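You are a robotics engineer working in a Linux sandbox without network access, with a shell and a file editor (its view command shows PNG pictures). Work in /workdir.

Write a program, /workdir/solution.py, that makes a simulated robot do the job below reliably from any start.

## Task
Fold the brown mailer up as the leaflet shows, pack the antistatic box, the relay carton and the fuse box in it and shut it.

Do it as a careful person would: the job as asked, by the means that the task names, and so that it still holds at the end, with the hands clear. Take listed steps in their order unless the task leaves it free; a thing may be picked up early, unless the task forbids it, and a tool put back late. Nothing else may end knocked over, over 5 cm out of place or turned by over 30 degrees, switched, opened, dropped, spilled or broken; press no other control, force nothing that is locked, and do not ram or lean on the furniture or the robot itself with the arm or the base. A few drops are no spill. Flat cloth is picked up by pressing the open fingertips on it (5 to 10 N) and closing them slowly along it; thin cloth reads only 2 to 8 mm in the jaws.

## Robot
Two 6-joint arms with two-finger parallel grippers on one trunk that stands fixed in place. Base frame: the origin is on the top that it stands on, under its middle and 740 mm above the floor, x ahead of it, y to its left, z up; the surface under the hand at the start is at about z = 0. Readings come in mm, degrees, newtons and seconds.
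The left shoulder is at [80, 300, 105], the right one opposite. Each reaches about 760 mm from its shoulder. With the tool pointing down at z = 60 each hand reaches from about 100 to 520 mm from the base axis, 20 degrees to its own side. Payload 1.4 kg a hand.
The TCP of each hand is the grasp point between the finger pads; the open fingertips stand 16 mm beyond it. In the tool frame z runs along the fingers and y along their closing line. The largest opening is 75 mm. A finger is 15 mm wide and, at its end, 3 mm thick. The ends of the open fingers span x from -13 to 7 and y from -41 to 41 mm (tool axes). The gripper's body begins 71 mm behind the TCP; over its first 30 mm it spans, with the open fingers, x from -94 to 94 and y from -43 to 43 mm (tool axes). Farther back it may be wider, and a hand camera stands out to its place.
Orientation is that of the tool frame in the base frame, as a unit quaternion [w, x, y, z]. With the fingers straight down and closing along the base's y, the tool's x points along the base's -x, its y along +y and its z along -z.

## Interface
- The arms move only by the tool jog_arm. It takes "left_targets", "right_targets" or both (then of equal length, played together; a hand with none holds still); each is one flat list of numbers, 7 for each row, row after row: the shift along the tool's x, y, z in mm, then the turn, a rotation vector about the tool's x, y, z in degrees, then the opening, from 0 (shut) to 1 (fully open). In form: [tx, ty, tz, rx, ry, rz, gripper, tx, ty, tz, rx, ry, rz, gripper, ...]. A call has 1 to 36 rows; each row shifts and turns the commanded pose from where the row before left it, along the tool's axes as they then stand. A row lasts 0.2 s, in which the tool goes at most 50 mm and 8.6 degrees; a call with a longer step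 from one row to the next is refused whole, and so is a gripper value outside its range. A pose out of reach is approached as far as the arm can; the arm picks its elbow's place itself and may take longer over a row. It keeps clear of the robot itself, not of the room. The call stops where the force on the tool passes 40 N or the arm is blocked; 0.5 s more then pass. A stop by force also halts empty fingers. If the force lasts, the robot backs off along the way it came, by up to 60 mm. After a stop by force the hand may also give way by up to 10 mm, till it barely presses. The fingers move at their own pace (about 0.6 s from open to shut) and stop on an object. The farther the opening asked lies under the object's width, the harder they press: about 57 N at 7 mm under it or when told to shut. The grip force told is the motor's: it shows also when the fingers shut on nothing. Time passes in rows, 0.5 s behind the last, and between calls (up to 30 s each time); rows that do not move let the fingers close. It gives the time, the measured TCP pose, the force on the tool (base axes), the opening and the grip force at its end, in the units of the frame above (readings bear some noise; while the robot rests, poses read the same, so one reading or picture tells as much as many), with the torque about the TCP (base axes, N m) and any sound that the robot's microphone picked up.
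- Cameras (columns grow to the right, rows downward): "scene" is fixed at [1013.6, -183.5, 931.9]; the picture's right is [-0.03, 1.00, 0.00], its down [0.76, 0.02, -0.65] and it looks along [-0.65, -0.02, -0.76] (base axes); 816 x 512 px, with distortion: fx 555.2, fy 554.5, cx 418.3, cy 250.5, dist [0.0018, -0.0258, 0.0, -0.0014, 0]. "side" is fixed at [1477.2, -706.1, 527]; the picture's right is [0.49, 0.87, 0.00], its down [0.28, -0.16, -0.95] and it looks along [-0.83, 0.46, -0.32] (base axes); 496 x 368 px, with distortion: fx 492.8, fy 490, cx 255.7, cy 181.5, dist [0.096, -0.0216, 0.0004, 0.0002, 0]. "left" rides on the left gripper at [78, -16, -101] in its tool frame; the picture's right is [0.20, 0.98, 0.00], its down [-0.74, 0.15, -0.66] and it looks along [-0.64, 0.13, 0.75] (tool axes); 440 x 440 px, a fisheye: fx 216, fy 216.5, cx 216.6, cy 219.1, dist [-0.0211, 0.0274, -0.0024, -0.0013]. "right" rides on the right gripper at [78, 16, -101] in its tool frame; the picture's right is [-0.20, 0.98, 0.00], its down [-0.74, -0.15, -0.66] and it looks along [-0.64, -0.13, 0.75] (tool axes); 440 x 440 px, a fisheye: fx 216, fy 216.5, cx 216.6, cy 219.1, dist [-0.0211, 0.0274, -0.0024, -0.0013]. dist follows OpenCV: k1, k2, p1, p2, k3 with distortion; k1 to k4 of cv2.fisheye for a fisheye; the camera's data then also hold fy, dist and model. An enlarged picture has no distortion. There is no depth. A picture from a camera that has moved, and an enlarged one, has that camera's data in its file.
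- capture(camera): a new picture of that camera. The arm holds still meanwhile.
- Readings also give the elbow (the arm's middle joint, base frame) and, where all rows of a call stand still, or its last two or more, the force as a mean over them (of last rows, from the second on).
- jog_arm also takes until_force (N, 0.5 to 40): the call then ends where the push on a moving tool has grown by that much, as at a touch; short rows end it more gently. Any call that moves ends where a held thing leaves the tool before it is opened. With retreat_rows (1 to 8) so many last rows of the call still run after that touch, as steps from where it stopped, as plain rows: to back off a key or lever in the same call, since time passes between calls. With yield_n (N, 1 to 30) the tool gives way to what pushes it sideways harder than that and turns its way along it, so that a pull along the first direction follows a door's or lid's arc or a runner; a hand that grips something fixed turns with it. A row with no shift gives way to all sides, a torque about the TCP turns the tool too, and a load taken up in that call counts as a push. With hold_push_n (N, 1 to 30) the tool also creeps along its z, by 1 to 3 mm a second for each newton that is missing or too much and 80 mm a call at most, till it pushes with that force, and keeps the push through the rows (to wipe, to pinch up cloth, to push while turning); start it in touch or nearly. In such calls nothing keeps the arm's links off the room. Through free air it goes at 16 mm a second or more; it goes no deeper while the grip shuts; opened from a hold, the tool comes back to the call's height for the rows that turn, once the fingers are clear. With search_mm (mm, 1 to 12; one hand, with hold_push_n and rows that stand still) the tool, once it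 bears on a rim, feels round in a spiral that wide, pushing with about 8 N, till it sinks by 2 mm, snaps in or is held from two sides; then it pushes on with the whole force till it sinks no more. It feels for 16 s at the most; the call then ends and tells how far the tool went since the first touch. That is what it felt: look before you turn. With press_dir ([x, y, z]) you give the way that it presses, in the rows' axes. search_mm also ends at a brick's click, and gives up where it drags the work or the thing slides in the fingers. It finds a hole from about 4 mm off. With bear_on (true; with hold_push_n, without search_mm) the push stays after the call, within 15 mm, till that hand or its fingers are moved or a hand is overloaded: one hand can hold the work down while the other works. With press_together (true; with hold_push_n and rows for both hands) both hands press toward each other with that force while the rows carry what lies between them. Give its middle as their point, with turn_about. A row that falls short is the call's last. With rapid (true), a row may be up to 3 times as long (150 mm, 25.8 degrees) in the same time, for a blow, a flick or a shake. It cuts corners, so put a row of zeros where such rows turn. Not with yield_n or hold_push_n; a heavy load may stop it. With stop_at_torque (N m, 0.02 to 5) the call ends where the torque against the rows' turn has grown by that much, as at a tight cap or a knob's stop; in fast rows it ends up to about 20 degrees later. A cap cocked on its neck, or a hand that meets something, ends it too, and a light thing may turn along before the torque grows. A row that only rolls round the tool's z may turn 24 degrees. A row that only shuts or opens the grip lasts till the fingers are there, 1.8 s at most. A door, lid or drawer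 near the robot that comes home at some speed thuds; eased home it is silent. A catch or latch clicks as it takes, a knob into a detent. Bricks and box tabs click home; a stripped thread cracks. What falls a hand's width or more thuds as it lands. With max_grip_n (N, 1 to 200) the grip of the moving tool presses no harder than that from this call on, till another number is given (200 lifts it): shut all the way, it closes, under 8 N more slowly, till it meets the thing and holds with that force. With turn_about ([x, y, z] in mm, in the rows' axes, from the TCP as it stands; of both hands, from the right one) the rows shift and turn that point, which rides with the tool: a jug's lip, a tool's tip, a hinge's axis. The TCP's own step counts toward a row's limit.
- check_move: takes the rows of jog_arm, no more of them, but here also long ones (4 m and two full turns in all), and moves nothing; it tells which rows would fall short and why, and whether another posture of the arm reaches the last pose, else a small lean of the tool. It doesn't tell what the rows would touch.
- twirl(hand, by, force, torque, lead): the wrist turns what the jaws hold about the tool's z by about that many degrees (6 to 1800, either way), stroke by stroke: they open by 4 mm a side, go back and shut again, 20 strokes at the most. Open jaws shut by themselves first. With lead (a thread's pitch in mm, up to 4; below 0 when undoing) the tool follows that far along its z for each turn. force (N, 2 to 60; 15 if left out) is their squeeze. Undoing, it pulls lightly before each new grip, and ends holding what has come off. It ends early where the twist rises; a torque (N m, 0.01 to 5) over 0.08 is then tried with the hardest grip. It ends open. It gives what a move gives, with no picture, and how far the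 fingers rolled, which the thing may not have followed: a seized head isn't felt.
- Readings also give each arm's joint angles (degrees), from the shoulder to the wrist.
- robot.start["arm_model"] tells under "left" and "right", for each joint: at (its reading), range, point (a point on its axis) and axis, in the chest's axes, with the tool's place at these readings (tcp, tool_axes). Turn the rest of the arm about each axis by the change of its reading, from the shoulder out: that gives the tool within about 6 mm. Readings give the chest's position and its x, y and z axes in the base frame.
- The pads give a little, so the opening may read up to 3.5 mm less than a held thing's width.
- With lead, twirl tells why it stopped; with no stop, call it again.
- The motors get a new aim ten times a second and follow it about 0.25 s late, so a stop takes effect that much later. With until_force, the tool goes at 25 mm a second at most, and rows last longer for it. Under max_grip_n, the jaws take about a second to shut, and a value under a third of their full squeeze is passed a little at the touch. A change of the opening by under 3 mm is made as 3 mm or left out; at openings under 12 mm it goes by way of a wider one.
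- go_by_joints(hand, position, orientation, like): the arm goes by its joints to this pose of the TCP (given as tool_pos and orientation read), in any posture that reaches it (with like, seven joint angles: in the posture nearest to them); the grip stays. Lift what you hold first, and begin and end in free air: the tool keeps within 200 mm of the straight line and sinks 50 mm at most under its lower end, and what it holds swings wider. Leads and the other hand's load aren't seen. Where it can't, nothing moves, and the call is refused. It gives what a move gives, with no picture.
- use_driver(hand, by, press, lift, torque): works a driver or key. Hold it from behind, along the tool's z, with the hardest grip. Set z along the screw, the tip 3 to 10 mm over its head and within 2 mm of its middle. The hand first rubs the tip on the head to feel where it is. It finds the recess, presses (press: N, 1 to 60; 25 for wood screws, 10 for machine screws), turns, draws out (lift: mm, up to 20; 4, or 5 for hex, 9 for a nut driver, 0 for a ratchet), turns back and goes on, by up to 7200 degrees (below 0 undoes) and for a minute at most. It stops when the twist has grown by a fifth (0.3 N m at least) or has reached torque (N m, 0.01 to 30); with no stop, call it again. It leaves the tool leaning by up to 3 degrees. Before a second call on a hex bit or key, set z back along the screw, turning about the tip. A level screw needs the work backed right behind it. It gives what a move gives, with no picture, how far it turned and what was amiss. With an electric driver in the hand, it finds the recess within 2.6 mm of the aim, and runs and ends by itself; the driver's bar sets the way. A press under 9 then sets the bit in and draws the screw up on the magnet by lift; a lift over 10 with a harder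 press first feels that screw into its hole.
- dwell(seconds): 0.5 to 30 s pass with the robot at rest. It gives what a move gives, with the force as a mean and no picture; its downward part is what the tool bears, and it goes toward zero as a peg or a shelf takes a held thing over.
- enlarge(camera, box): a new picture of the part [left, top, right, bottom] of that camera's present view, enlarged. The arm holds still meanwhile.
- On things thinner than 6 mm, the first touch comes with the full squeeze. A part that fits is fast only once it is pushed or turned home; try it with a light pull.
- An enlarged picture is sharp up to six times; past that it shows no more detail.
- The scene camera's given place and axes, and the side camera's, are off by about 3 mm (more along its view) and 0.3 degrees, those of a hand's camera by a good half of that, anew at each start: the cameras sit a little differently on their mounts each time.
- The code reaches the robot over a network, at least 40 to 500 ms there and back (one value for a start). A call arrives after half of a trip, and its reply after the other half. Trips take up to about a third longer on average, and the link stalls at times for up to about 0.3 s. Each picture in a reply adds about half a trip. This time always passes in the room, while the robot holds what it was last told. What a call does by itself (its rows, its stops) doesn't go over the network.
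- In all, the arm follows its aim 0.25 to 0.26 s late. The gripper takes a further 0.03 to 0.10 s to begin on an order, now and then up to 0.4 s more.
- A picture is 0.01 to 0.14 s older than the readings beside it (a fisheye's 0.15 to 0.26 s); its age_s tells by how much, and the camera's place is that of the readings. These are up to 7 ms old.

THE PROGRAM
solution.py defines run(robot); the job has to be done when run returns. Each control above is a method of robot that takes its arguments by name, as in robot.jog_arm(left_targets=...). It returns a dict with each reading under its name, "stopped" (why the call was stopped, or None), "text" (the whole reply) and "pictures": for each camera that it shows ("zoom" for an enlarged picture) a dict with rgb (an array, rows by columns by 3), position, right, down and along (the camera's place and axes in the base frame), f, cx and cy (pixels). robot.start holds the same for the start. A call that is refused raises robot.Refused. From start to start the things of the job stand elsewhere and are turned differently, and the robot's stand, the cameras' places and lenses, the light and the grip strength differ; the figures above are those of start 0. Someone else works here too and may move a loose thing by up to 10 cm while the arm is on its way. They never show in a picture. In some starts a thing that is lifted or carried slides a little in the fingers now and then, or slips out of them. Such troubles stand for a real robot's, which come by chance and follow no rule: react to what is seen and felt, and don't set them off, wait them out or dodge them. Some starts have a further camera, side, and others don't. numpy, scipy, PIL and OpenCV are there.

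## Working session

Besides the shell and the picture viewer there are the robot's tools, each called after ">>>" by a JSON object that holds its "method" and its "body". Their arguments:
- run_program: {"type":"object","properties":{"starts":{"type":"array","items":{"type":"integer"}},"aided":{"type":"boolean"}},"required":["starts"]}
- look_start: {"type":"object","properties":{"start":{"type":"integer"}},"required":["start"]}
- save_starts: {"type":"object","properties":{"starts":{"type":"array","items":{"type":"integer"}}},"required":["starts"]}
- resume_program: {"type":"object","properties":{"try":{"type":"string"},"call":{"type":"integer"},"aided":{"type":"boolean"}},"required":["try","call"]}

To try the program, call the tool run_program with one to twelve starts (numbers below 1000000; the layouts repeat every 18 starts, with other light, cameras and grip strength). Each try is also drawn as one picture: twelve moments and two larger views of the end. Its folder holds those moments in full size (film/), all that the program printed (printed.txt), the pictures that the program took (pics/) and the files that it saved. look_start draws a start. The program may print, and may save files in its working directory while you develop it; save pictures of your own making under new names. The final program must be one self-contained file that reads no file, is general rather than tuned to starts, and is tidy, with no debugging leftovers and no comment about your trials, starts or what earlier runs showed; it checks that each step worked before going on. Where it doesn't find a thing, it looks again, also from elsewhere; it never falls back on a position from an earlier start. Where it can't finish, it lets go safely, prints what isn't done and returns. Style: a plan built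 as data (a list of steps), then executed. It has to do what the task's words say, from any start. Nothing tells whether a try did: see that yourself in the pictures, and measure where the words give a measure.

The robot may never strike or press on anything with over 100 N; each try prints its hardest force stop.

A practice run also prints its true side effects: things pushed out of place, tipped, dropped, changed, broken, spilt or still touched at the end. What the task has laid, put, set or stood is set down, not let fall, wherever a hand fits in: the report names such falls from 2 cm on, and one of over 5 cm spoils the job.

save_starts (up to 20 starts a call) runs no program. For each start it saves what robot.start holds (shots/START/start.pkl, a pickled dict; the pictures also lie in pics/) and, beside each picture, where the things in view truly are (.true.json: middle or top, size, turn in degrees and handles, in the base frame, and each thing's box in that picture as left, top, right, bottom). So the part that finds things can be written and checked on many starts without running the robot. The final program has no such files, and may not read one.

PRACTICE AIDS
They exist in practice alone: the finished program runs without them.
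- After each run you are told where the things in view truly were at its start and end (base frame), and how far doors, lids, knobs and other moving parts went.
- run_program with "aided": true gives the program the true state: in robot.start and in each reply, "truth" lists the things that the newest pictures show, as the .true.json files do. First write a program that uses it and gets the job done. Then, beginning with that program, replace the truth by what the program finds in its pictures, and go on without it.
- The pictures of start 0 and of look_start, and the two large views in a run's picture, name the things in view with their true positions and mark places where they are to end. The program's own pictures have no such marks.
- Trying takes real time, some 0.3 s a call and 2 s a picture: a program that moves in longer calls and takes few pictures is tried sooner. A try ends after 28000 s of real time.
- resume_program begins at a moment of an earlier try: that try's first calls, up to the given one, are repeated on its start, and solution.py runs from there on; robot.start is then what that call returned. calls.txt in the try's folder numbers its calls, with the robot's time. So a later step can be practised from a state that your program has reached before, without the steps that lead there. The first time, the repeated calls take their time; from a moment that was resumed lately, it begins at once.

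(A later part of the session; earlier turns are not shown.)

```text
truly, at the start (base frame, mm): brown mailer middle [307.0, 226.0, 2.0], turned 90.0 degrees; antistatic box middle [378.0, -204.0, 9.0], turned 66.0 degrees; brown mailer inside top [303.0, 226.0, 3.0], turned 90.0 degrees; relay carton middle [251.0, -230.0, 9.0], turned -166.0 degrees; fuse box middle [319.0, -94.0, 9.0], turned -144.0 degrees; brown mailer right front ear middle [406.0, 361.0, 2.0], turned to -0.0 degrees (shut 90.0, open 0.0); brown mailer front wall middle [408.0, 227.0, 2.0], turned to 0.0 degrees (shut 90.0, open 0.0); brown mailer right outer wall middle [307.0, 369.0, 2.0], turned to 0.0 degrees (shut 90.0, open 0.0); brown mailer right wall top middle [307.0, 406.0, 2.0], turned to 0.0 degrees (shut 90.0, open 0.0); brown mailer right inner wall middle [306.0, 443.0, 2.0], turned to 0.0 degrees (shut 90.0, open 0.0); brown mailer right back ear middle [208.0, 361.0, 2.0], turned to 0.0 degrees (shut 90.0, open 0.0); brown mailer back wall middle [207.0, 226.0, 2.0], turned to -0.0 degrees (shut 90.0, open 0.0); brown mailer left front ear middle [407.0, 92.0, 2.0], turned to -0.0 degrees (shut 90.0, open 0.0); brown mailer left outer wall middle [308.0, 84.0, 2.0], turned to 0.0 degrees (shut 90.0, open 0.0); brown mailer left wall top middle [308.0, 46.0, 2.0], turned to 0.0 degrees (shut 90.0, open 0.0); brown mailer left back ear middle [209.0, 91.0, 2.0], turned to 0.0 degrees (shut 90.0, open 0.0)
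truly, at the end (base frame, mm): brown mailer middle [361.0, 40.0, 2.0], turned 93.0 degrees; antistatic box middle [233.0, -358.0, 9.0], turned 31.0 degrees; brown mailer inside top [357.0, 40.0, 3.0], turned 93.0 degrees; relay carton middle [338.0, -372.0, 9.0], turned -149.0 degrees; fuse box middle [310.0, -307.0, 9.0], turned 150.0 degrees; brown mailer left wall top middle [370.0, -110.0, 58.0], turned to 39.1 degrees (shut 90.0, open 0.0); brown mailer left inner wall middle [368.0, -78.0, 72.0], turned to 71.7 degrees (shut 90.0, open 0.0); brown mailer left lid wing middle [270.0, -88.0, 130.0], turned to 5.9 degrees (shut 90.0, open 0.0); brown mailer right lid wing middle [253.0, 157.0, 129.0], turned to 0.0 degrees (shut 90.0, open 0.0); brown mailer left outer wall middle [368.0, -89.0, 28.0], turned to 51.6 degrees (shut 90.0, open 0.0); brown mailer right front ear middle [437.0, 174.0, 34.0], turned to -35.8 degrees (shut 90.0, open 0.0); brown mailer right inner wall middle [348.0, 256.0, 2.0], turned to 0.2 degrees (shut 90.0, open 0.0); brown mailer left front ear middle [403.0, -64.0, 34.0], turned to 87.3 degrees (shut 90.0, open 0.0); brown mailer right wall top middle [350.0, 220.0, 2.0], turned to 0.2 degrees (shut 90.0, open 0.0); brown mailer left back ear middle [328.0, -68.0, 37.0], turned to 87.9 degrees (shut 90.0, open 0.0); brown mailer right outer wall middle [352.0, 182.0, 2.0], turned to 0.1 degrees (shut 90.0, open 0.0)
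truly, parts that move: brown mailer right front ear turns from 90 (shut) to 0 (open) degrees: -0 at the start, -71.7 to 0.1 on the way, -35.8 at the end; brown mailer front wall turns from 90 (shut) to 0 (open) degrees: 0 at the start, 0 to 159.4 on the way, 90 at the end; brown mailer right outer wall turns from 90 (shut) to 0 (open) degrees: 0 at the start, -1.5 to 3.3 on the way, 0.1 at the end; brown mailer right wall top turns from 90 (shut) to 0 (open) degrees: 0 at the start, 0 to 11.5 on the way, 0.2 at the end; brown mailer right inner wall turns from 90 (shut) to 0 (open) degrees: 0 at the start, 0 to 1.7 on the way, 0.2 at the end; brown mailer right back ear turns from 90 (shut) to 0 (open) degrees: 0 at the start, -72.4 to 1.5 on the way, -34.2 at the end; brown mailer back wall turns from 90 (shut) to 0 (open) degrees: -0 at the start, -0.1 to 85.2 on the way, 85.1 at the end; brown mailer left front ear turns from 90 (shut) to 0 (open) degrees: -0 at the start, -71.7 to 160.3 on the way, 87.3 at the end

start 39: the program ran to its end; ended at 471 s after 257 calls; force stops 1, the hardest at 40 N; side effects: none; picture: runs/066_start39/film.png
truly, at the start (base frame, mm): brown mailer middle [266.0, 218.0, 2.0], turned 19.0 degrees; antistatic box middle [388.0, -221.0, 9.0], turned 47.0 degrees; brown mailer inside top [264.0, 222.0, 3.0], turned 19.0 degrees; relay carton middle [248.0, -111.0, 9.0], turned -56.0 degrees; fuse box middle [347.0, -53.0, 9.0], turned -115.0 degrees; brown mailer right outer wall middle [400.0, 265.0, 2.0], turned to 0.0 degrees (shut 90.0, open 0.0); brown mailer right wall top middle [435.0, 278.0, 2.0], turned to 0.0 degrees (shut 90.0, open 0.0); brown mailer right inner wall middle [470.0,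 290.0, 2.0], turned to 0.0 degrees (shut 90.0, open 0.0); brown mailer right back ear middle [360.0, 356.0, 2.0], turned to 0.0 degrees (shut 90.0, open 0.0); brown mailer right front ear middle [426.0, 169.0, 2.0], turned to -0.0 degrees (shut 90.0, open 0.0); brown mailer back wall middle [232.0, 313.0, 2.0], turned to -0.0 degrees (shut 90.0, open 0.0); brown mailer right lid wing middle [314.0, 448.0, 2.0], turned to 0.0 degrees (shut 90.0, open 0.0); brown mailer front wall middle [299.0, 123.0, 2.0], turned to 0.0 degrees (shut 90.0, open 0.0); brown mailer lid middle [199.0, 406.0, 2.0], turned to 0.0 degrees (shut 90.0, open 0.0); brown mailer left back ear middle [105.0, 267.0, 2.0], turned to 0.0 degrees (shut 90.0, open 0.0); brown mailer left outer wall middle [131.0, 171.0, 2.0], turned to 0.0 degrees (shut 90.0, open 0.0)
truly, at the end (base frame, mm): brown mailer middle [309.0, 31.0, 2.0], turned 84.0 degrees; antistatic box middle [255.0, -329.0, 9.0], turned -15.0 degrees; brown mailer inside top [305.0, 31.0, 3.0], turned 84.0 degrees; relay carton middle [361.0, -344.0, 9.0], turned 28.0 degrees; fuse box middle [269.0, -264.0, 9.0], turned 148.0 degrees; brown mailer right lid wing middle [214.0, 163.0, 127.0], turned to 0.2 degrees (shut 90.0, open 0.0); brown mailer left lid wing middle [193.0, -81.0, 128.0], turned to 6.7 degrees (shut 90.0, open 0.0); brown mailer right inner wall middle [330.0, 246.0, 2.0], turned to 0.3 degrees (shut 90.0, open 0.0); brown mailer right wall top middle [327.0, 210.0, 2.0], turned to 0.3 degrees (shut 90.0, open 0.0); brown mailer left inner wall middle [289.0, -185.0, 2.0], turned to -0.1 degrees (shut 90.0, open 0.0); brown mailer right outer wall middle [323.0, 173.0, 2.0], turned to 0.0 degrees (shut 90.0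, open 0.0); brown mailer left wall top middle [292.0, -148.0, 2.0], turned to 0.3 degrees (shut 90.0, open 0.0); brown mailer right back ear middle [234.0, 168.0, 31.0], turned to -35.0 degrees (shut 90.0, open 0.0); brown mailer left outer wall middle [296.0, -111.0, 2.0], turned to -0.0 degrees (shut 90.0, open 0.0); brown mailer right front ear middle [421.0, 156.0, 2.0], turned to 1.0 degrees (shut 90.0, open 0.0); brown mailer left back ear middle [209.0, -90.0, 31.0], turned to -34.2 degrees (shut 90.0, open 0.0)
truly, parts that move: brown mailer right outer wall turns from 90 (shut) to 0 (open) degrees: 0 at the start, -4.3 to 2.5 on the way, 0 at the end; brown mailer right wall top turns from 90 (shut) to 0 (open) degrees: 0 at the start, 0 to 10.7 on the way, 0.3 at the end; brown mailer right inner wall turns from 90 (shut) to 0 (open) degrees: 0 at the start, 0 to 6 on the way, 0.3 at the end; brown mailer right back ear turns from 90 (shut) to 0 (open) degrees: 0 at the start, -74.7 to 1.4 on the way, -35 at the end; brown mailer right front ear turns from 90 (shut) to 0 (open) degrees: -0 at the start, -0 to 2.4 on the way, 1 at the end; brown mailer back wall turns from 90 (shut) to 0 (open) degrees: -0 at the start, -0.1 to 81.9 on the way, 81.7 at the end; brown mailer right lid wing turns from 90 (shut) to 0 (open) degrees: 0 at the start, 0 to 0.2 on the way, 0.2 at the end; brown mailer front wall turns from 90 (shut) to 0 (open) degrees: 0 at the start, -0.2 to 11.4 on the way, 0 at the end

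start 40: the program ran to its end; ended at 791 s after 449 calls; force stops 0; side effects: none; picture: runs/066_start40/film.png
truly, at the start (base frame, mm): brown mailer middle [147.0, 81.0, 2.0], turned 132.0 degrees; antistatic box middle [575.0, -264.0, 9.0], turned 94.0 degrees; brown mailer inside top [144.0, 79.0, 3.0], turned 132.0 degrees; relay carton middle [347.0, -322.0, 9.0], turned 53.0 degrees; fuse box middle [495.0, -134.0, 9.0], turned -19.0 degrees; brown mailer front wall middle [222.0, 148.0, 2.0], turned to 0.0 degrees (shut 90.0, open 0.0); brown mailer left inner wall middle [291.0, -81.0, 2.0], turned to 0.0 degrees (shut 90.0, open 0.0); brown mailer left front ear middle [311.0, 46.0, 2.0], turned to -0.0 degrees (shut 90.0, open 0.0); brown mailer right front ear middle [131.0, 248.0, 2.0], turned to -0.0 degrees (shut 90.0, open 0.0); brown mailer left wall top middle [266.0, -53.0, 2.0], turned to 0.0 degrees (shut 90.0, open 0.0); brown mailer left outer wall middle [241.0, -25.0, 2.0], turned to 0.0 degrees (shut 90.0, open 0.0); brown mailer left back ear middle [162.0, -85.0, 2.0], turned to 0.0 degrees (shut 90.0, open 0.0); brown mailer left lid wing middle [78.0, -143.0, 2.0], turned to 0.0 degrees (shut 90.0, open 0.0); brown mailer right outer wall middle [52.0, 188.0, 2.0], turned to 0.0 degrees (shut 90.0, open 0.0); brown mailer right wall top middle [27.0, 216.0, 2.0], turned to 0.0 degrees (shut 90.0, open 0.0); brown mailer right inner wall middle [3.0, 244.0, 2.0], turned to 0.0 degrees (shut 90.0, open 0.0)
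truly, at the end (base frame, mm): brown mailer middle [358.0, -39.0, 2.0], turned 87.0 degrees; antistatic box middle [317.0, -466.0, 9.0], turned 165.0 degrees; brown mailer inside top [354.0, -38.0, 3.0], turned 87.0 degrees; relay carton middle [274.0, -542.0, 9.0], turned -15.0 degrees; fuse box middle [202.0, -469.0, 9.0], turned 0.0 degrees; brown mailer right wall top middle [366.0, 112.0, 58.0], turned to 39.6 degrees (shut 90.0, open 0.0); brown mailer right inner wall middle [365.0, 80.0, 71.0], turned to 71.7 degrees (shut 90.0, open 0.0); brown mailer right lid wing middle [271.0, 89.0, 132.0], turned to 6.1 degrees (shut 90.0, open 0.0); brown mailer left lid wing middle [254.0, -155.0, 131.0], turned to 0.1 degrees (shut 90.0, open 0.0); brown mailer left front ear middle [426.0, -177.0, 34.0], turned to -12.7 degrees (shut 90.0, open 0.0); brown mailer right outer wall middle [365.0, 91.0, 28.0], turned to 51.6 degrees (shut 90.0, open 0.0); brown mailer left inner wall middle [345.0, -255.0, 3.0], turned to 0.2 degrees (shut 90.0, open 0.0); brown mailer right front ear middle [404.0, 67.0, 37.0], turned to 83.7 degrees (shut 90.0, open 0.0); brown mailer left wall top middle [347.0, -218.0, 2.0], turned to 0.2 degrees (shut 90.0, open 0.0); brown mailer right back ear middle [325.0, 69.0, 37.0], turned to 88.8 degrees (shut 90.0, open 0.0); brown mailer left outer wall middle [349.0, -181.0, 2.0], turned to 0.5 degrees (shut 90.0, open 0.0)
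truly, parts that move: brown mailer front wall turns from 90 (shut) to 0 (open) degrees: 0 at the start, 0 to 147.8 on the way, 84.8 at the end; brown mailer left inner wall turns from 90 (shut) to 0 (open) degrees: 0 at the start, 0 to 5.4 on the way, 0.2 at the end; brown mailer left front ear turns from 90 (shut) to 0 (open) degrees: -0 at the start, -30.1 to 2.3 on the way, -12.7 at the end; brown mailer right front ear turns from 90 (shut) to 0 (open) degrees: -0 at the start, -30.1 to 162.3 on the way, 83.7 at the end; brown mailer left wall top turns from 90 (shut) to 0 (open) degrees: 0 at the start, -0.1 to 10.6 on the way, 0.2 at the end; brown mailer left outer wall turns from 90 (shut) to 0 (open) degrees: 0 at the start, -4 to 2.5 on the way, 0.5 at the end; brown mailer left back ear turns from 90 (shut) to 0 (open) degrees: 0 at the start, -74.6 to 1.4 on the way, -35.5 at the end; brown mailer left lid wing turns from 90 (shut) to 0 (open) degrees: 0 at the start, 0 to 0.1 on the way, 0.1 at the end

start 41: the program ran to its end; ended at 794 s after 492 calls; force stops 0; side effects: none; picture: runs/066_start41/film.png
truly, at the start (base frame, mm): brown mailer middle [239.0, -148.0, 2.0], turned 167.0 degrees; antistatic box middle [491.0, -236.0, 11.0], turned -125.0 degrees; brown mailer inside top [238.0, -152.0, 3.0], turned 167.0 degrees; relay carton middle [601.0, -319.0, 9.0], turned 104.0 degrees; fuse box middle [456.0, -353.0, 9.0], turned -32.0 degrees; brown mailer left back ear middle [349.0, -274.0, 2.0], turned to 0.0 degrees (shut 90.0, open 0.0); brown mailer left wall top middle [415.0, -187.0, 2.0], turned to -0.0 degrees (shut 90.0, open 0.0); brown mailer left inner wall middle [451.0, -195.0, 2.0], turned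 to -0.0 degrees (shut 90.0, open 0.0); brown mailer left lid wing middle [315.0, -370.0, 2.0], turned to 0.0 degrees (shut 90.0, open 0.0); brown mailer left outer wall middle [378.0, -179.0, 2.0], turned to -0.0 degrees (shut 90.0, open 0.0); brown mailer back wall middle [217.0, -246.0, 2.0], turned to 0.0 degrees (shut 90.0, open 0.0); brown mailer lid middle [195.0, -342.0, 2.0], turned to -0.0 degrees (shut 90.0, open 0.0); brown mailer left front ear middle [393.0, -81.0, 2.0], turned to -0.0 degrees (shut 90.0, open 0.0); brown mailer tuck flap middle [174.0, -435.0, 2.0], turned to -0.0 degrees (shut 90.0, open 0.0); brown mailer front wall middle [261.0, -50.0, 2.0], turned to -0.0 degrees (shut 90.0, open 0.0); brown mailer right back ear middle [86.0, -215.0, 2.0], turned to 0.0 degrees (shut 90.0, open 0.0)
truly, at the end (base frame, mm): brown mailer middle [357.0, -35.0, 2.0], turned 87.0 degrees; antistatic box middle [279.0, -553.0, 9.0], turned 165.0 degrees; brown mailer inside top [353.0, -34.0, 3.0], turned 87.0 degrees; relay carton middle [357.0, -635.0, 9.0], turned -165.0 degrees; fuse box middle [317.0, -483.0, 9.0], turned 1.0 degrees; brown mailer right wall top middle [365.0, 115.0, 58.0], turned to 47.1 degrees (shut 90.0, open 0.0); brown mailer right inner wall middle [363.0, 82.0, 70.0], turned to 66.0 degrees (shut 90.0, open 0.0); brown mailer right lid wing middle [271.0, 93.0, 132.0], turned to 6.7 degrees (shut 90.0, open 0.0); brown mailer left lid wing middle [254.0, -152.0, 131.0], turned to 0.0 degrees (shut 90.0, open 0.0); brown mailer right outer wall middle [364.0, 95.0, 28.0], turned to 51.6 degrees (shut 90.0, open 0.0); brown mailer left inner wall middle [345.0, -251.0, 2.0], turned to 0.2 degrees (shut 90.0, open 0.0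); brown mailer left front ear middle [434.0, -167.0, 35.0], turned to -39.6 degrees (shut 90.0, open 0.0); brown mailer right front ear middle [398.0, 69.0, 33.0], turned to 88.5 degrees (shut 90.0, open 0.0); brown mailer left wall top middle [347.0, -214.0, 2.0], turned to 0.3 degrees (shut 90.0, open 0.0); brown mailer right back ear middle [324.0, 74.0, 36.0], turned to 87.0 degrees (shut 90.0, open 0.0); brown mailer left outer wall middle [349.0, -177.0, 2.0], turned to 0.2 degrees (shut 90.0, open 0.0)
truly, parts that move: brown mailer left back ear turns from 90 (shut) to 0 (open) degrees: 0 at the start, -74.2 to 0.6 on the way, -34.3 at the end; brown mailer left wall top turns from 90 (shut) to 0 (open) degrees: -0 at the start, -0.2 to 11.4 on the way, 0.3 at the end; brown mailer left inner wall turns from 90 (shut) to 0 (open) degrees: -0 at the start, -0 to 3.8 on the way, 0.2 at the end; brown mailer left lid wing turns from 90 (shut) to 0 (open) degrees: 0 at the start, 0 to 0.1 on the way, 0 at the end; brown mailer left outer wall turns from 90 (shut) to 0 (open) degrees: -0 at the start, -4.2 to 2 on the way, 0.2 at the end; brown mailer back wall turns from 90 (shut) to 0 (open) degrees: 0 at the start, -0.1 to 86.4 on the way, 85.7 at the end; brown mailer lid turns from 90 (shut) to 0 (open) degrees: -0 at the start, -42.7 to 14.2 on the way, -17.3 at the end; brown mailer left front ear turns from 90 (shut) to 0 (open) degrees: -0 at the start, -76.4 to 1.9 on the way, -39.6 at the end
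```

```bash
cd /workdir; ls; wc -l src/*; awk '/^#13/{p=1}p' runs/066_start30/out.txt | cut -c1-260 | head -120
```

```text
dev
out
pics
runs
shots
solution.py
src
start0
      0 src/__pycache__
    302 src/core.py
    336 src/fold.py
     85 src/hand.py
      6 src/head.txt
    467 src/job.py
     99 src/plan.py
     88 src/shape.py
    281 src/sight.py
    214 src/track.py
   1878 total
#13 roll a side wall over and lock it c310 t=511
   . wall pinch c319 l(72,-72,37) e(7,1,-7) o2.1 g53 N2/1 I-=15 (-2.2,1.4,0.5)
   . wall held c320 l(75,-64,34) e(10,0,-10) o2.4 g53 N15/1 F=92 I-=15 (-2.2,1.4,0.5)
   . again c322 r(111,-11,70) e(10,-5,-1) o32.2 g0 F118.9,-10.6,56.0/104.0,-11.3,84.5 N16/7 F=92 FE-=90 O-=90 t-=12 I-=23 BE-=90 (-2.2,1.4,0.5)
   . over 81 c323 r(113,-12,70) e(4,-6,2) o32.5 g1 F123.5,-11.6,57.9/101.6,-11.6,82.0 N16/9 F=92 FE-=90 O-=90 t-=19 I-=28 BE-=90 (-2.2,1.4,0.5)
   . over 76 c324 r(112,-12,68) e(3,-6,3) o32.5 g2 F124.5,-12.3,57.3/99.9,-12.2,78.5 N17/9 F=92 FE-=90 O-=90 t-=31 I-=28 BE-=90 (-2.2,1.4,0.5)
   . over 69 c325 r(110,-12,64) e(-0,-6,5) o32.9 g2 F123.6,-12.6,54.5/96.8,-12.2,73.5 N17/9 F=92 FE-=90 O-=90 t-=56 I-=28 BE-=92 (-2.2,1.4,0.5)
   . over 58 c326 r(110,-12,62) e(-2,-6,12) o32.9 g2 F124.2,-12.5,54.1/95.5,-12.3,70.4 N17/14 F=92 FE-=90 O-=90 t-=66 I-=28 BE-=93 (-2.2,1.4,0.5)
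   . over 45 c327 r(110,-12,65) e(4,-6,25) o32.5 g0 F125.4,-12.1,60.7/94.2,-12.1,69.9 N16/17 F=92 FE-=90 O-=90 t-=66 I-=28 BE-=93 (-2.2,1.4,0.5)
   . over 76 c329 r(109,-13,63) e(-0,-7,-2) o32.9 g2 F121.3,-12.9,52.1/96.3,-12.4,73.6 N15/8 F=92 FE-=90 O-=90 t-=64 BE-=92 (-2.2,1.4,0.5)
   . over 69 c330 r(110,-13,62) e(0,-7,3) o32.9 g2 F123.0,-12.8,52.4/96.0,-12.5,71.3 N16/8 F=92 FE-=90 O-=90 t-=66 I-=26 BE-=92 (-2.2,1.4,0.5)
   . over 58 c331 r(110,-12,62) e(-1,-6,12) o32.9 g2 F124.2,-12.4,53.9/95.6,-12.1,70.1 N16/13 F=92 FE-=90 O-=90 t-=67 I-=27 BE-=92 (-2.2,1.4,0.5)
   . over 45 c332 r(110,-12,65) e(4,-6,24) o32.5 g0 F125.5,-11.9,60.6/94.3,-12.1,69.8 N15/18 F=92 FE-=90 O-=90 t-=67 I-=27 BE-=92 (-2.2,1.4,0.5)
   . over 76 c334 r(111,-12,62) e(3,-6,-3) o32.9 g2 F123.8,-12.4,51.3/98.7,-12.2,72.5 N16/7 F=92 FE-=90 O-=88 t-=71 BE-=89 (-2.2,1.4,0.5)
   . over 69 c335 r(114,-13,61) e(3,-7,2) o32.9 g2 F127.4,-13.0,52.0/100.4,-12.9,70.7 N16/9 F=92 FE-=90 O-=88 t-=73 BE-=89 (-2.2,1.4,0.5)
   . over 58 c336 r(113,-12,62) e(2,-6,11) o32.9 g2 F127.7,-12.2,53.6/98.9,-11.9,69.4 N16/13 F=92 FE-=90 O-=88 t-=74 BE-=89 (-2.2,1.4,0.5)
   . over 45 c337 r(112,-12,65) e(3,-6,24) o32.5 g1 F127.9,-12.2,60.1/96.8,-12.2,69.6 N16/16 F=92 FE-=90 O-=88 t-=74 BE-=90 (-2.2,1.4,0.5)
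roll a side wall over and lock it: the inner wall doesn't go down
 look18 0.85 t=572 M=(372,47,98) moved(1.9,2.3,3.0) err(0.9,-0.9,0.5) F=90[90] B=83[82] O-=51[50] t-=16[41] I-=42[15]
   . wall pinch c363 l(71,-69,39) e(6,-3,-4) o2.4 g53 N1/1 FE-=87 t-=41 I-=15 (-1.2,-1.1,-0.5)
   . wall held c364 l(75,-66,37) e(10,-2,-7) o2.4 g53 N16/2 FE-=87 t-=41 I-=15 (-1.0,-0.1,0.5)
   . again c366 r(103,-13,68) e(2,-7,-3) o31.5 g1 F110.1,-13.1,54.1/95.5,-13.3,82.0 N15/2 FE-=90 O-=89 t-=44 I-=15 BE-=89 (-1.0,-0.1,0.5)
   . over 81 c367 r(100,-13,63) e(-0,-7,-5) o31.8 g1 F111.4,-13.3,51.1/89.6,-13.1,74.3 N16/4 FE-=90 O-=90 t-=61 I-=24 BE-=91 (-1.0,-0.1,0.5)
   . over 76 c368 r(98,-12,60) e(-0,-6,-5) o31.8 g1 F109.8,-12.7,49.6/85.5,-12.3,70.0 N15/6 FE-=90 O-=90 t-=68 I-=26 BE-=91 (-1.0,-0.1,0.5)
   . over 69 c369 r(99,-13,60) e(1,-7,1) o31.8 g2 F111.6,-13.0,50.8/85.5,-12.7,68.9 N14/10 FE-=90 O-=90 t-=68 I-=26 BE-=91 (-1.0,-0.1,0.5)
   . over 58 c370 r(99,-13,60) e(-1,-7,10) o31.8 g2 F113.2,-13.0,52.3/85.3,-12.8,67.7 N14/13 FE-=90 O-=90 t-=68 I-=26 BE-=91 (-1.0,-0.1,0.5)
   . over 45 c371 r(99,-13,61) e(4,-7,21) o31.5 g0 F114.3,-12.6,57.2/83.9,-12.7,65.7 N15/13 FE-=90 O-=90 t-=68 I-=32 BE-=91 (-0.0,-0.2,0.5)
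   . over 76 c373 r(101,-12,59) e(4,-6,-6) o31.8 g1 F113.5,-11.9,48.9/88.9,-12.0,69.0 N15/7 FE-=90 O-=90 t-=71 I-=26 BE-=91 (-0.0,-0.2,0.5)
   . over 69 c374 r(103,-12,59) e(2,-6,-0) o31.8 g3 F115.9,-12.2,50.1/89.6,-11.9,67.9 N15/8 FE-=90 O-=90 t-=71 I-=26 BE-=91 (0.1,0.8,0.5)
   . over 58 c375 r(103,-12,58) e(-1,-6,8) o32.2 g2 F117.5,-12.1,50.2/89.2,-11.9,65.6 N15/10 FE-=90 O-=90 t-=71 I-=34 BE-=91 (0.1,0.8,0.5)
   . over 45 c376 r(98,-13,33) e(-1,-7,-8) o31.8 g1 F113.1,-13.3,29.3/82.3,-13.2,37.2 N16/4 FE-=90 O-=90 t-=71 I-=78 BE-=91 (0.1,0.8,0.5)
   . in c377 r(93,-13,19) e(-15,-7,-0) o31.5 g0 F108.4,-12.9,20.1/77.0,-12.9,18.7 N15/11 FE-=90 O-=89 t-=72 I-=85 BE-=90 (0.1,0.8,0.5)
   . shut c379 r(104,-13,22) e(-2,-7,-4) o8.4 g50 N16/3 FE-=90 O-=90 t-=62 I-=118 BE-=90 (1.1,0.6,0.5)
   . down c381 r(104,-13,15) e(-1,-7,3) o8.8 g18 N16/25 FE-=90 O-=90 t-=63 I-=117 BE-=90 (1.1,0.6,0.5)
   . top c389 r(103,-11,67) e(-1,-5,-4) o0.0 g40 N15/18 FE-=90 O-=86 t-=68 I-=62 BE-=89 (1.1,0.6,0.5)
   . top c390 r(103,-10,65) e(-1,-4,-6) o0.0 g40 N15/25 FE-=90 O-=86 t-=70 I-=60 BE-=89 (1.1,0.6,0.5)
 look19 0.86 t=644 M=(371,47,99) moved(-0.3,0.6,1.7) err(-1.5,-1.0,0.2) F=90[90] B=84[84] O-=52[51] I-=62[66]
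   . wall pinch c409 l(70,-70,41) e(5,-4,-2) o2.4 g53 N0/2 I-=66 (0.0,-1.8,0.8)
   . wall held c410 l(73,-68,39) e(8,-4,-5) o2.4 g53 N16/1 I-=66 (0.0,-1.8,0.8)
   . again c412 r(107,-12,65) e(6,-6,-5) o31.8 g0 F114.6,-11.8,51.4/99.5,-12.6,79.3 N17/5 O-=83 t-=40 I-=67 (0.0,-1.8,0.8)
   . over 81 c413 r(104,-12,60) e(-1,-6,-8) o31.8 g1 F114.4,-11.8,48.8/92.8,-11.6,72.1 N17/5 O-=84 t-=40 I-=67 (0.0,-1.8,0.8)
   . over 76 c414 r(103,-12,59) e(2,-6,-6) o31.8 g1 F115.0,-12.2,48.7/90.5,-12.1,68.9 N16/8 O-=84 I-=69 (0.0,-1.8,0.8)
   . over 69 c415 r(104,-13,52) e(2,-7,-7) o31.8 g2 F117.7,-12.7,43.7/91.1,-12.5,61.2 N16/8 O-=85 I-=87 (0.0,-1.8,0.8)
   . over 58 c416 r(103,-13,47) e(-2,-7,-3) o31.8 g1 F117.4,-13.5,39.4/89.2,-13.0,54.0 N17/6 O-=86 t-=38 I-=99 (0.0,-1.8,0.8)
   . over 45 c417 r(98,-12,21) e(-1,-6,-19) o31.8 g0 F113.6,-11.8,17.7/82.7,-11.5,25.0 N17/2 O-=89 t-=48 I-=111 (0.0,-1.8,0.8)
   . in c418 r(94,-13,19) e(-14,-7,-1) o31.5 g0 F110.0,-12.8,19.8/78.5,-12.8,18.5 N15/8 O-=89 t-=50 I-=109 (0.0,-1.8,0.8)
   . shut c420 r(105,-14,20) e(-1,-8,-6) o8.0 g53 N16/2 O-=90 t-=58 I-=122 BE-=90 (1.0,-1.9,0.8)
   . down c422 r(105,-15,14) e(-0,-9,2) o8.8 g19 N17/25 O-=90 t-=61 I-=118 BE-=90 (1.0,-1.9,0.8)
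   . top c430 r(104,-9,69) e(-0,-3,-2) o0.0 g41 N16/19 O-=86 t-=64 (1.0,-1.9,1.8)
   . top c431 r(106,-9,66) e(1,-3,-5) o0.0 g41 N16/27 O-=86 t-=75 I-=50 (1.0,-1.9,1.8)
 look20 0.87 t=709 M=(374,48,101) moved(0.8,-2.5,2.0) err(-0.4,-1.5,0.3) F=91[90] B=85[85] O-=52[52] I-=62[68]
   . wall pinch c450 l(71,-70,41) e(6,-4,-3) o2.4 g53 N2/2 t-=42 I-=68 (-0.0,-0.5,-0.3)
   . wall held c451 l(75,-67,39) e(10,-2,-5) o2.4 g53 N18/2 t-=42 I-=68 (1.2,0.3,0.7)
   . again c453 r(108,-13,63) e(7,-7,-8) o32.5 g0 F115.8,-12.7,48.9/100.3,-13.1,77.5 N18/3 O-=78 t-=41 I-=68 (1.2,0.3,0.7)
   . over 81 c454 r(104,-12,58) e(-1,-6,-10) o32.9 g1 F115.8,-11.7,46.2/93.0,-11.5,69.9 N17/5 O-=78 t-=40 I-=72 (1.2,0.3,0.7)
   . over 76 c455 r(104,-12,56) e(3,-6,-9) o32.5 g0 F116.8,-12.0,45.6/91.6,-11.9,66.0 N18/4 O-=78 t-=39 I-=80 (1.2,0.3,0.7)
   . over 69 c456 r(105,-12,56) e(1,-6,-4) o32.5 g2 F118.9,-12.5,46.5/92.0,-12.2,64.6 N17/8 O-=79 t-=39 I-=80 (1.2,0.3,0.7)
   . over 58 c457 r(105,-12,55) e(-1,-6,5) o32.5 g2 F119.3,-12.4,47.3/90.8,-12.1,62.9 N18/10 O-=79 t-=39 I-=81 (1.2,0.3,0.7)
   . over 45 c458 r(102,-13,56) e(1,-7,15) o32.2 g0 F117.2,-12.7,51.8/86.2,-12.8,60.6 N17/13 O-=79 t-=36 I-=85 (1.2,0.3,0.7)
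   . over 76 c460 r(109,-13,55) e(4,-7,-9) o32.2 g2 F121.3,-13.0,45.3/96.3,-12.9,65.7 N16/6 O-=79 t-=41 I-=80 (1.2,0.3,0.7)
   . over 69 c461 r(111,-13,56) e(2,-7,-3) o32.2 g2 F124.0,-13.3,46.8/97.3,-13.1,64.7 N17/8 O-=79 t-=41 I-=80 (1.2,0.3,0.7)
   . over 58 c462 r(111,-13,56) e(-1,-7,6) o32.2 g3 F124.8,-13.4,48.4/96.5,-13.2,63.8 N17/11 O-=79 t-=42 I-=80 (1.2,0.3,0.7)
   . over 45 c463 r(104,-14,57) e(-2,-8,16) o32.2 g1 F119.4,-14.0,51.9/88.5,-14.0,61.1 N17/13 O-=80 t-=39 I-=83 (1.2,0.3,0.7)
   . over 76 c465 r(113,-12,56) e(4,-6,-8) o32.2 g2 F125.3,-11.6,46.2/100.3,-11.5,66.6 N18/7 O-=80 t-=42 I-=80 (1.2,0.3,0.7)
   . over 69 c466 r(115,-12,58) e(4,-6,-2) o32.2 g3 F128.1,-12.5,48.6/101.2,-12.5,66.4 N17/11 O-=80 t-=42 I-=80 (1.2,0.3,0.7)
   . over 58 c467 r(114,-12,57) e(3,-6,7) o32.5 g3 F128.4,-11.9,49.6/99.8,-12.1,65.0 N17/16 O-=80 t-=42 I-=80 (1.2,0.3,0.7)
   . over 45 c468 r(112,-13,60) e(3,-7,19) o32.2 g2 F127.9,-12.6,55.5/96.9,-12.6,64.2 N16/17 O-=80 t-=42 I-=80 (1.2,0.3,0.7)
roll a side wall over and lock it: the inner wall doesn't go down
 look21 0.88 t=772 M=(374,50,103) moved(1.4,-0.2,2.1) err(-0.0,-1.4,0.4) F=91[90] B=85[85] O-=52[52] I-=65[72]
FAILED roll a side wall over and lock itwc: src/__pycache__: Is a directory
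```

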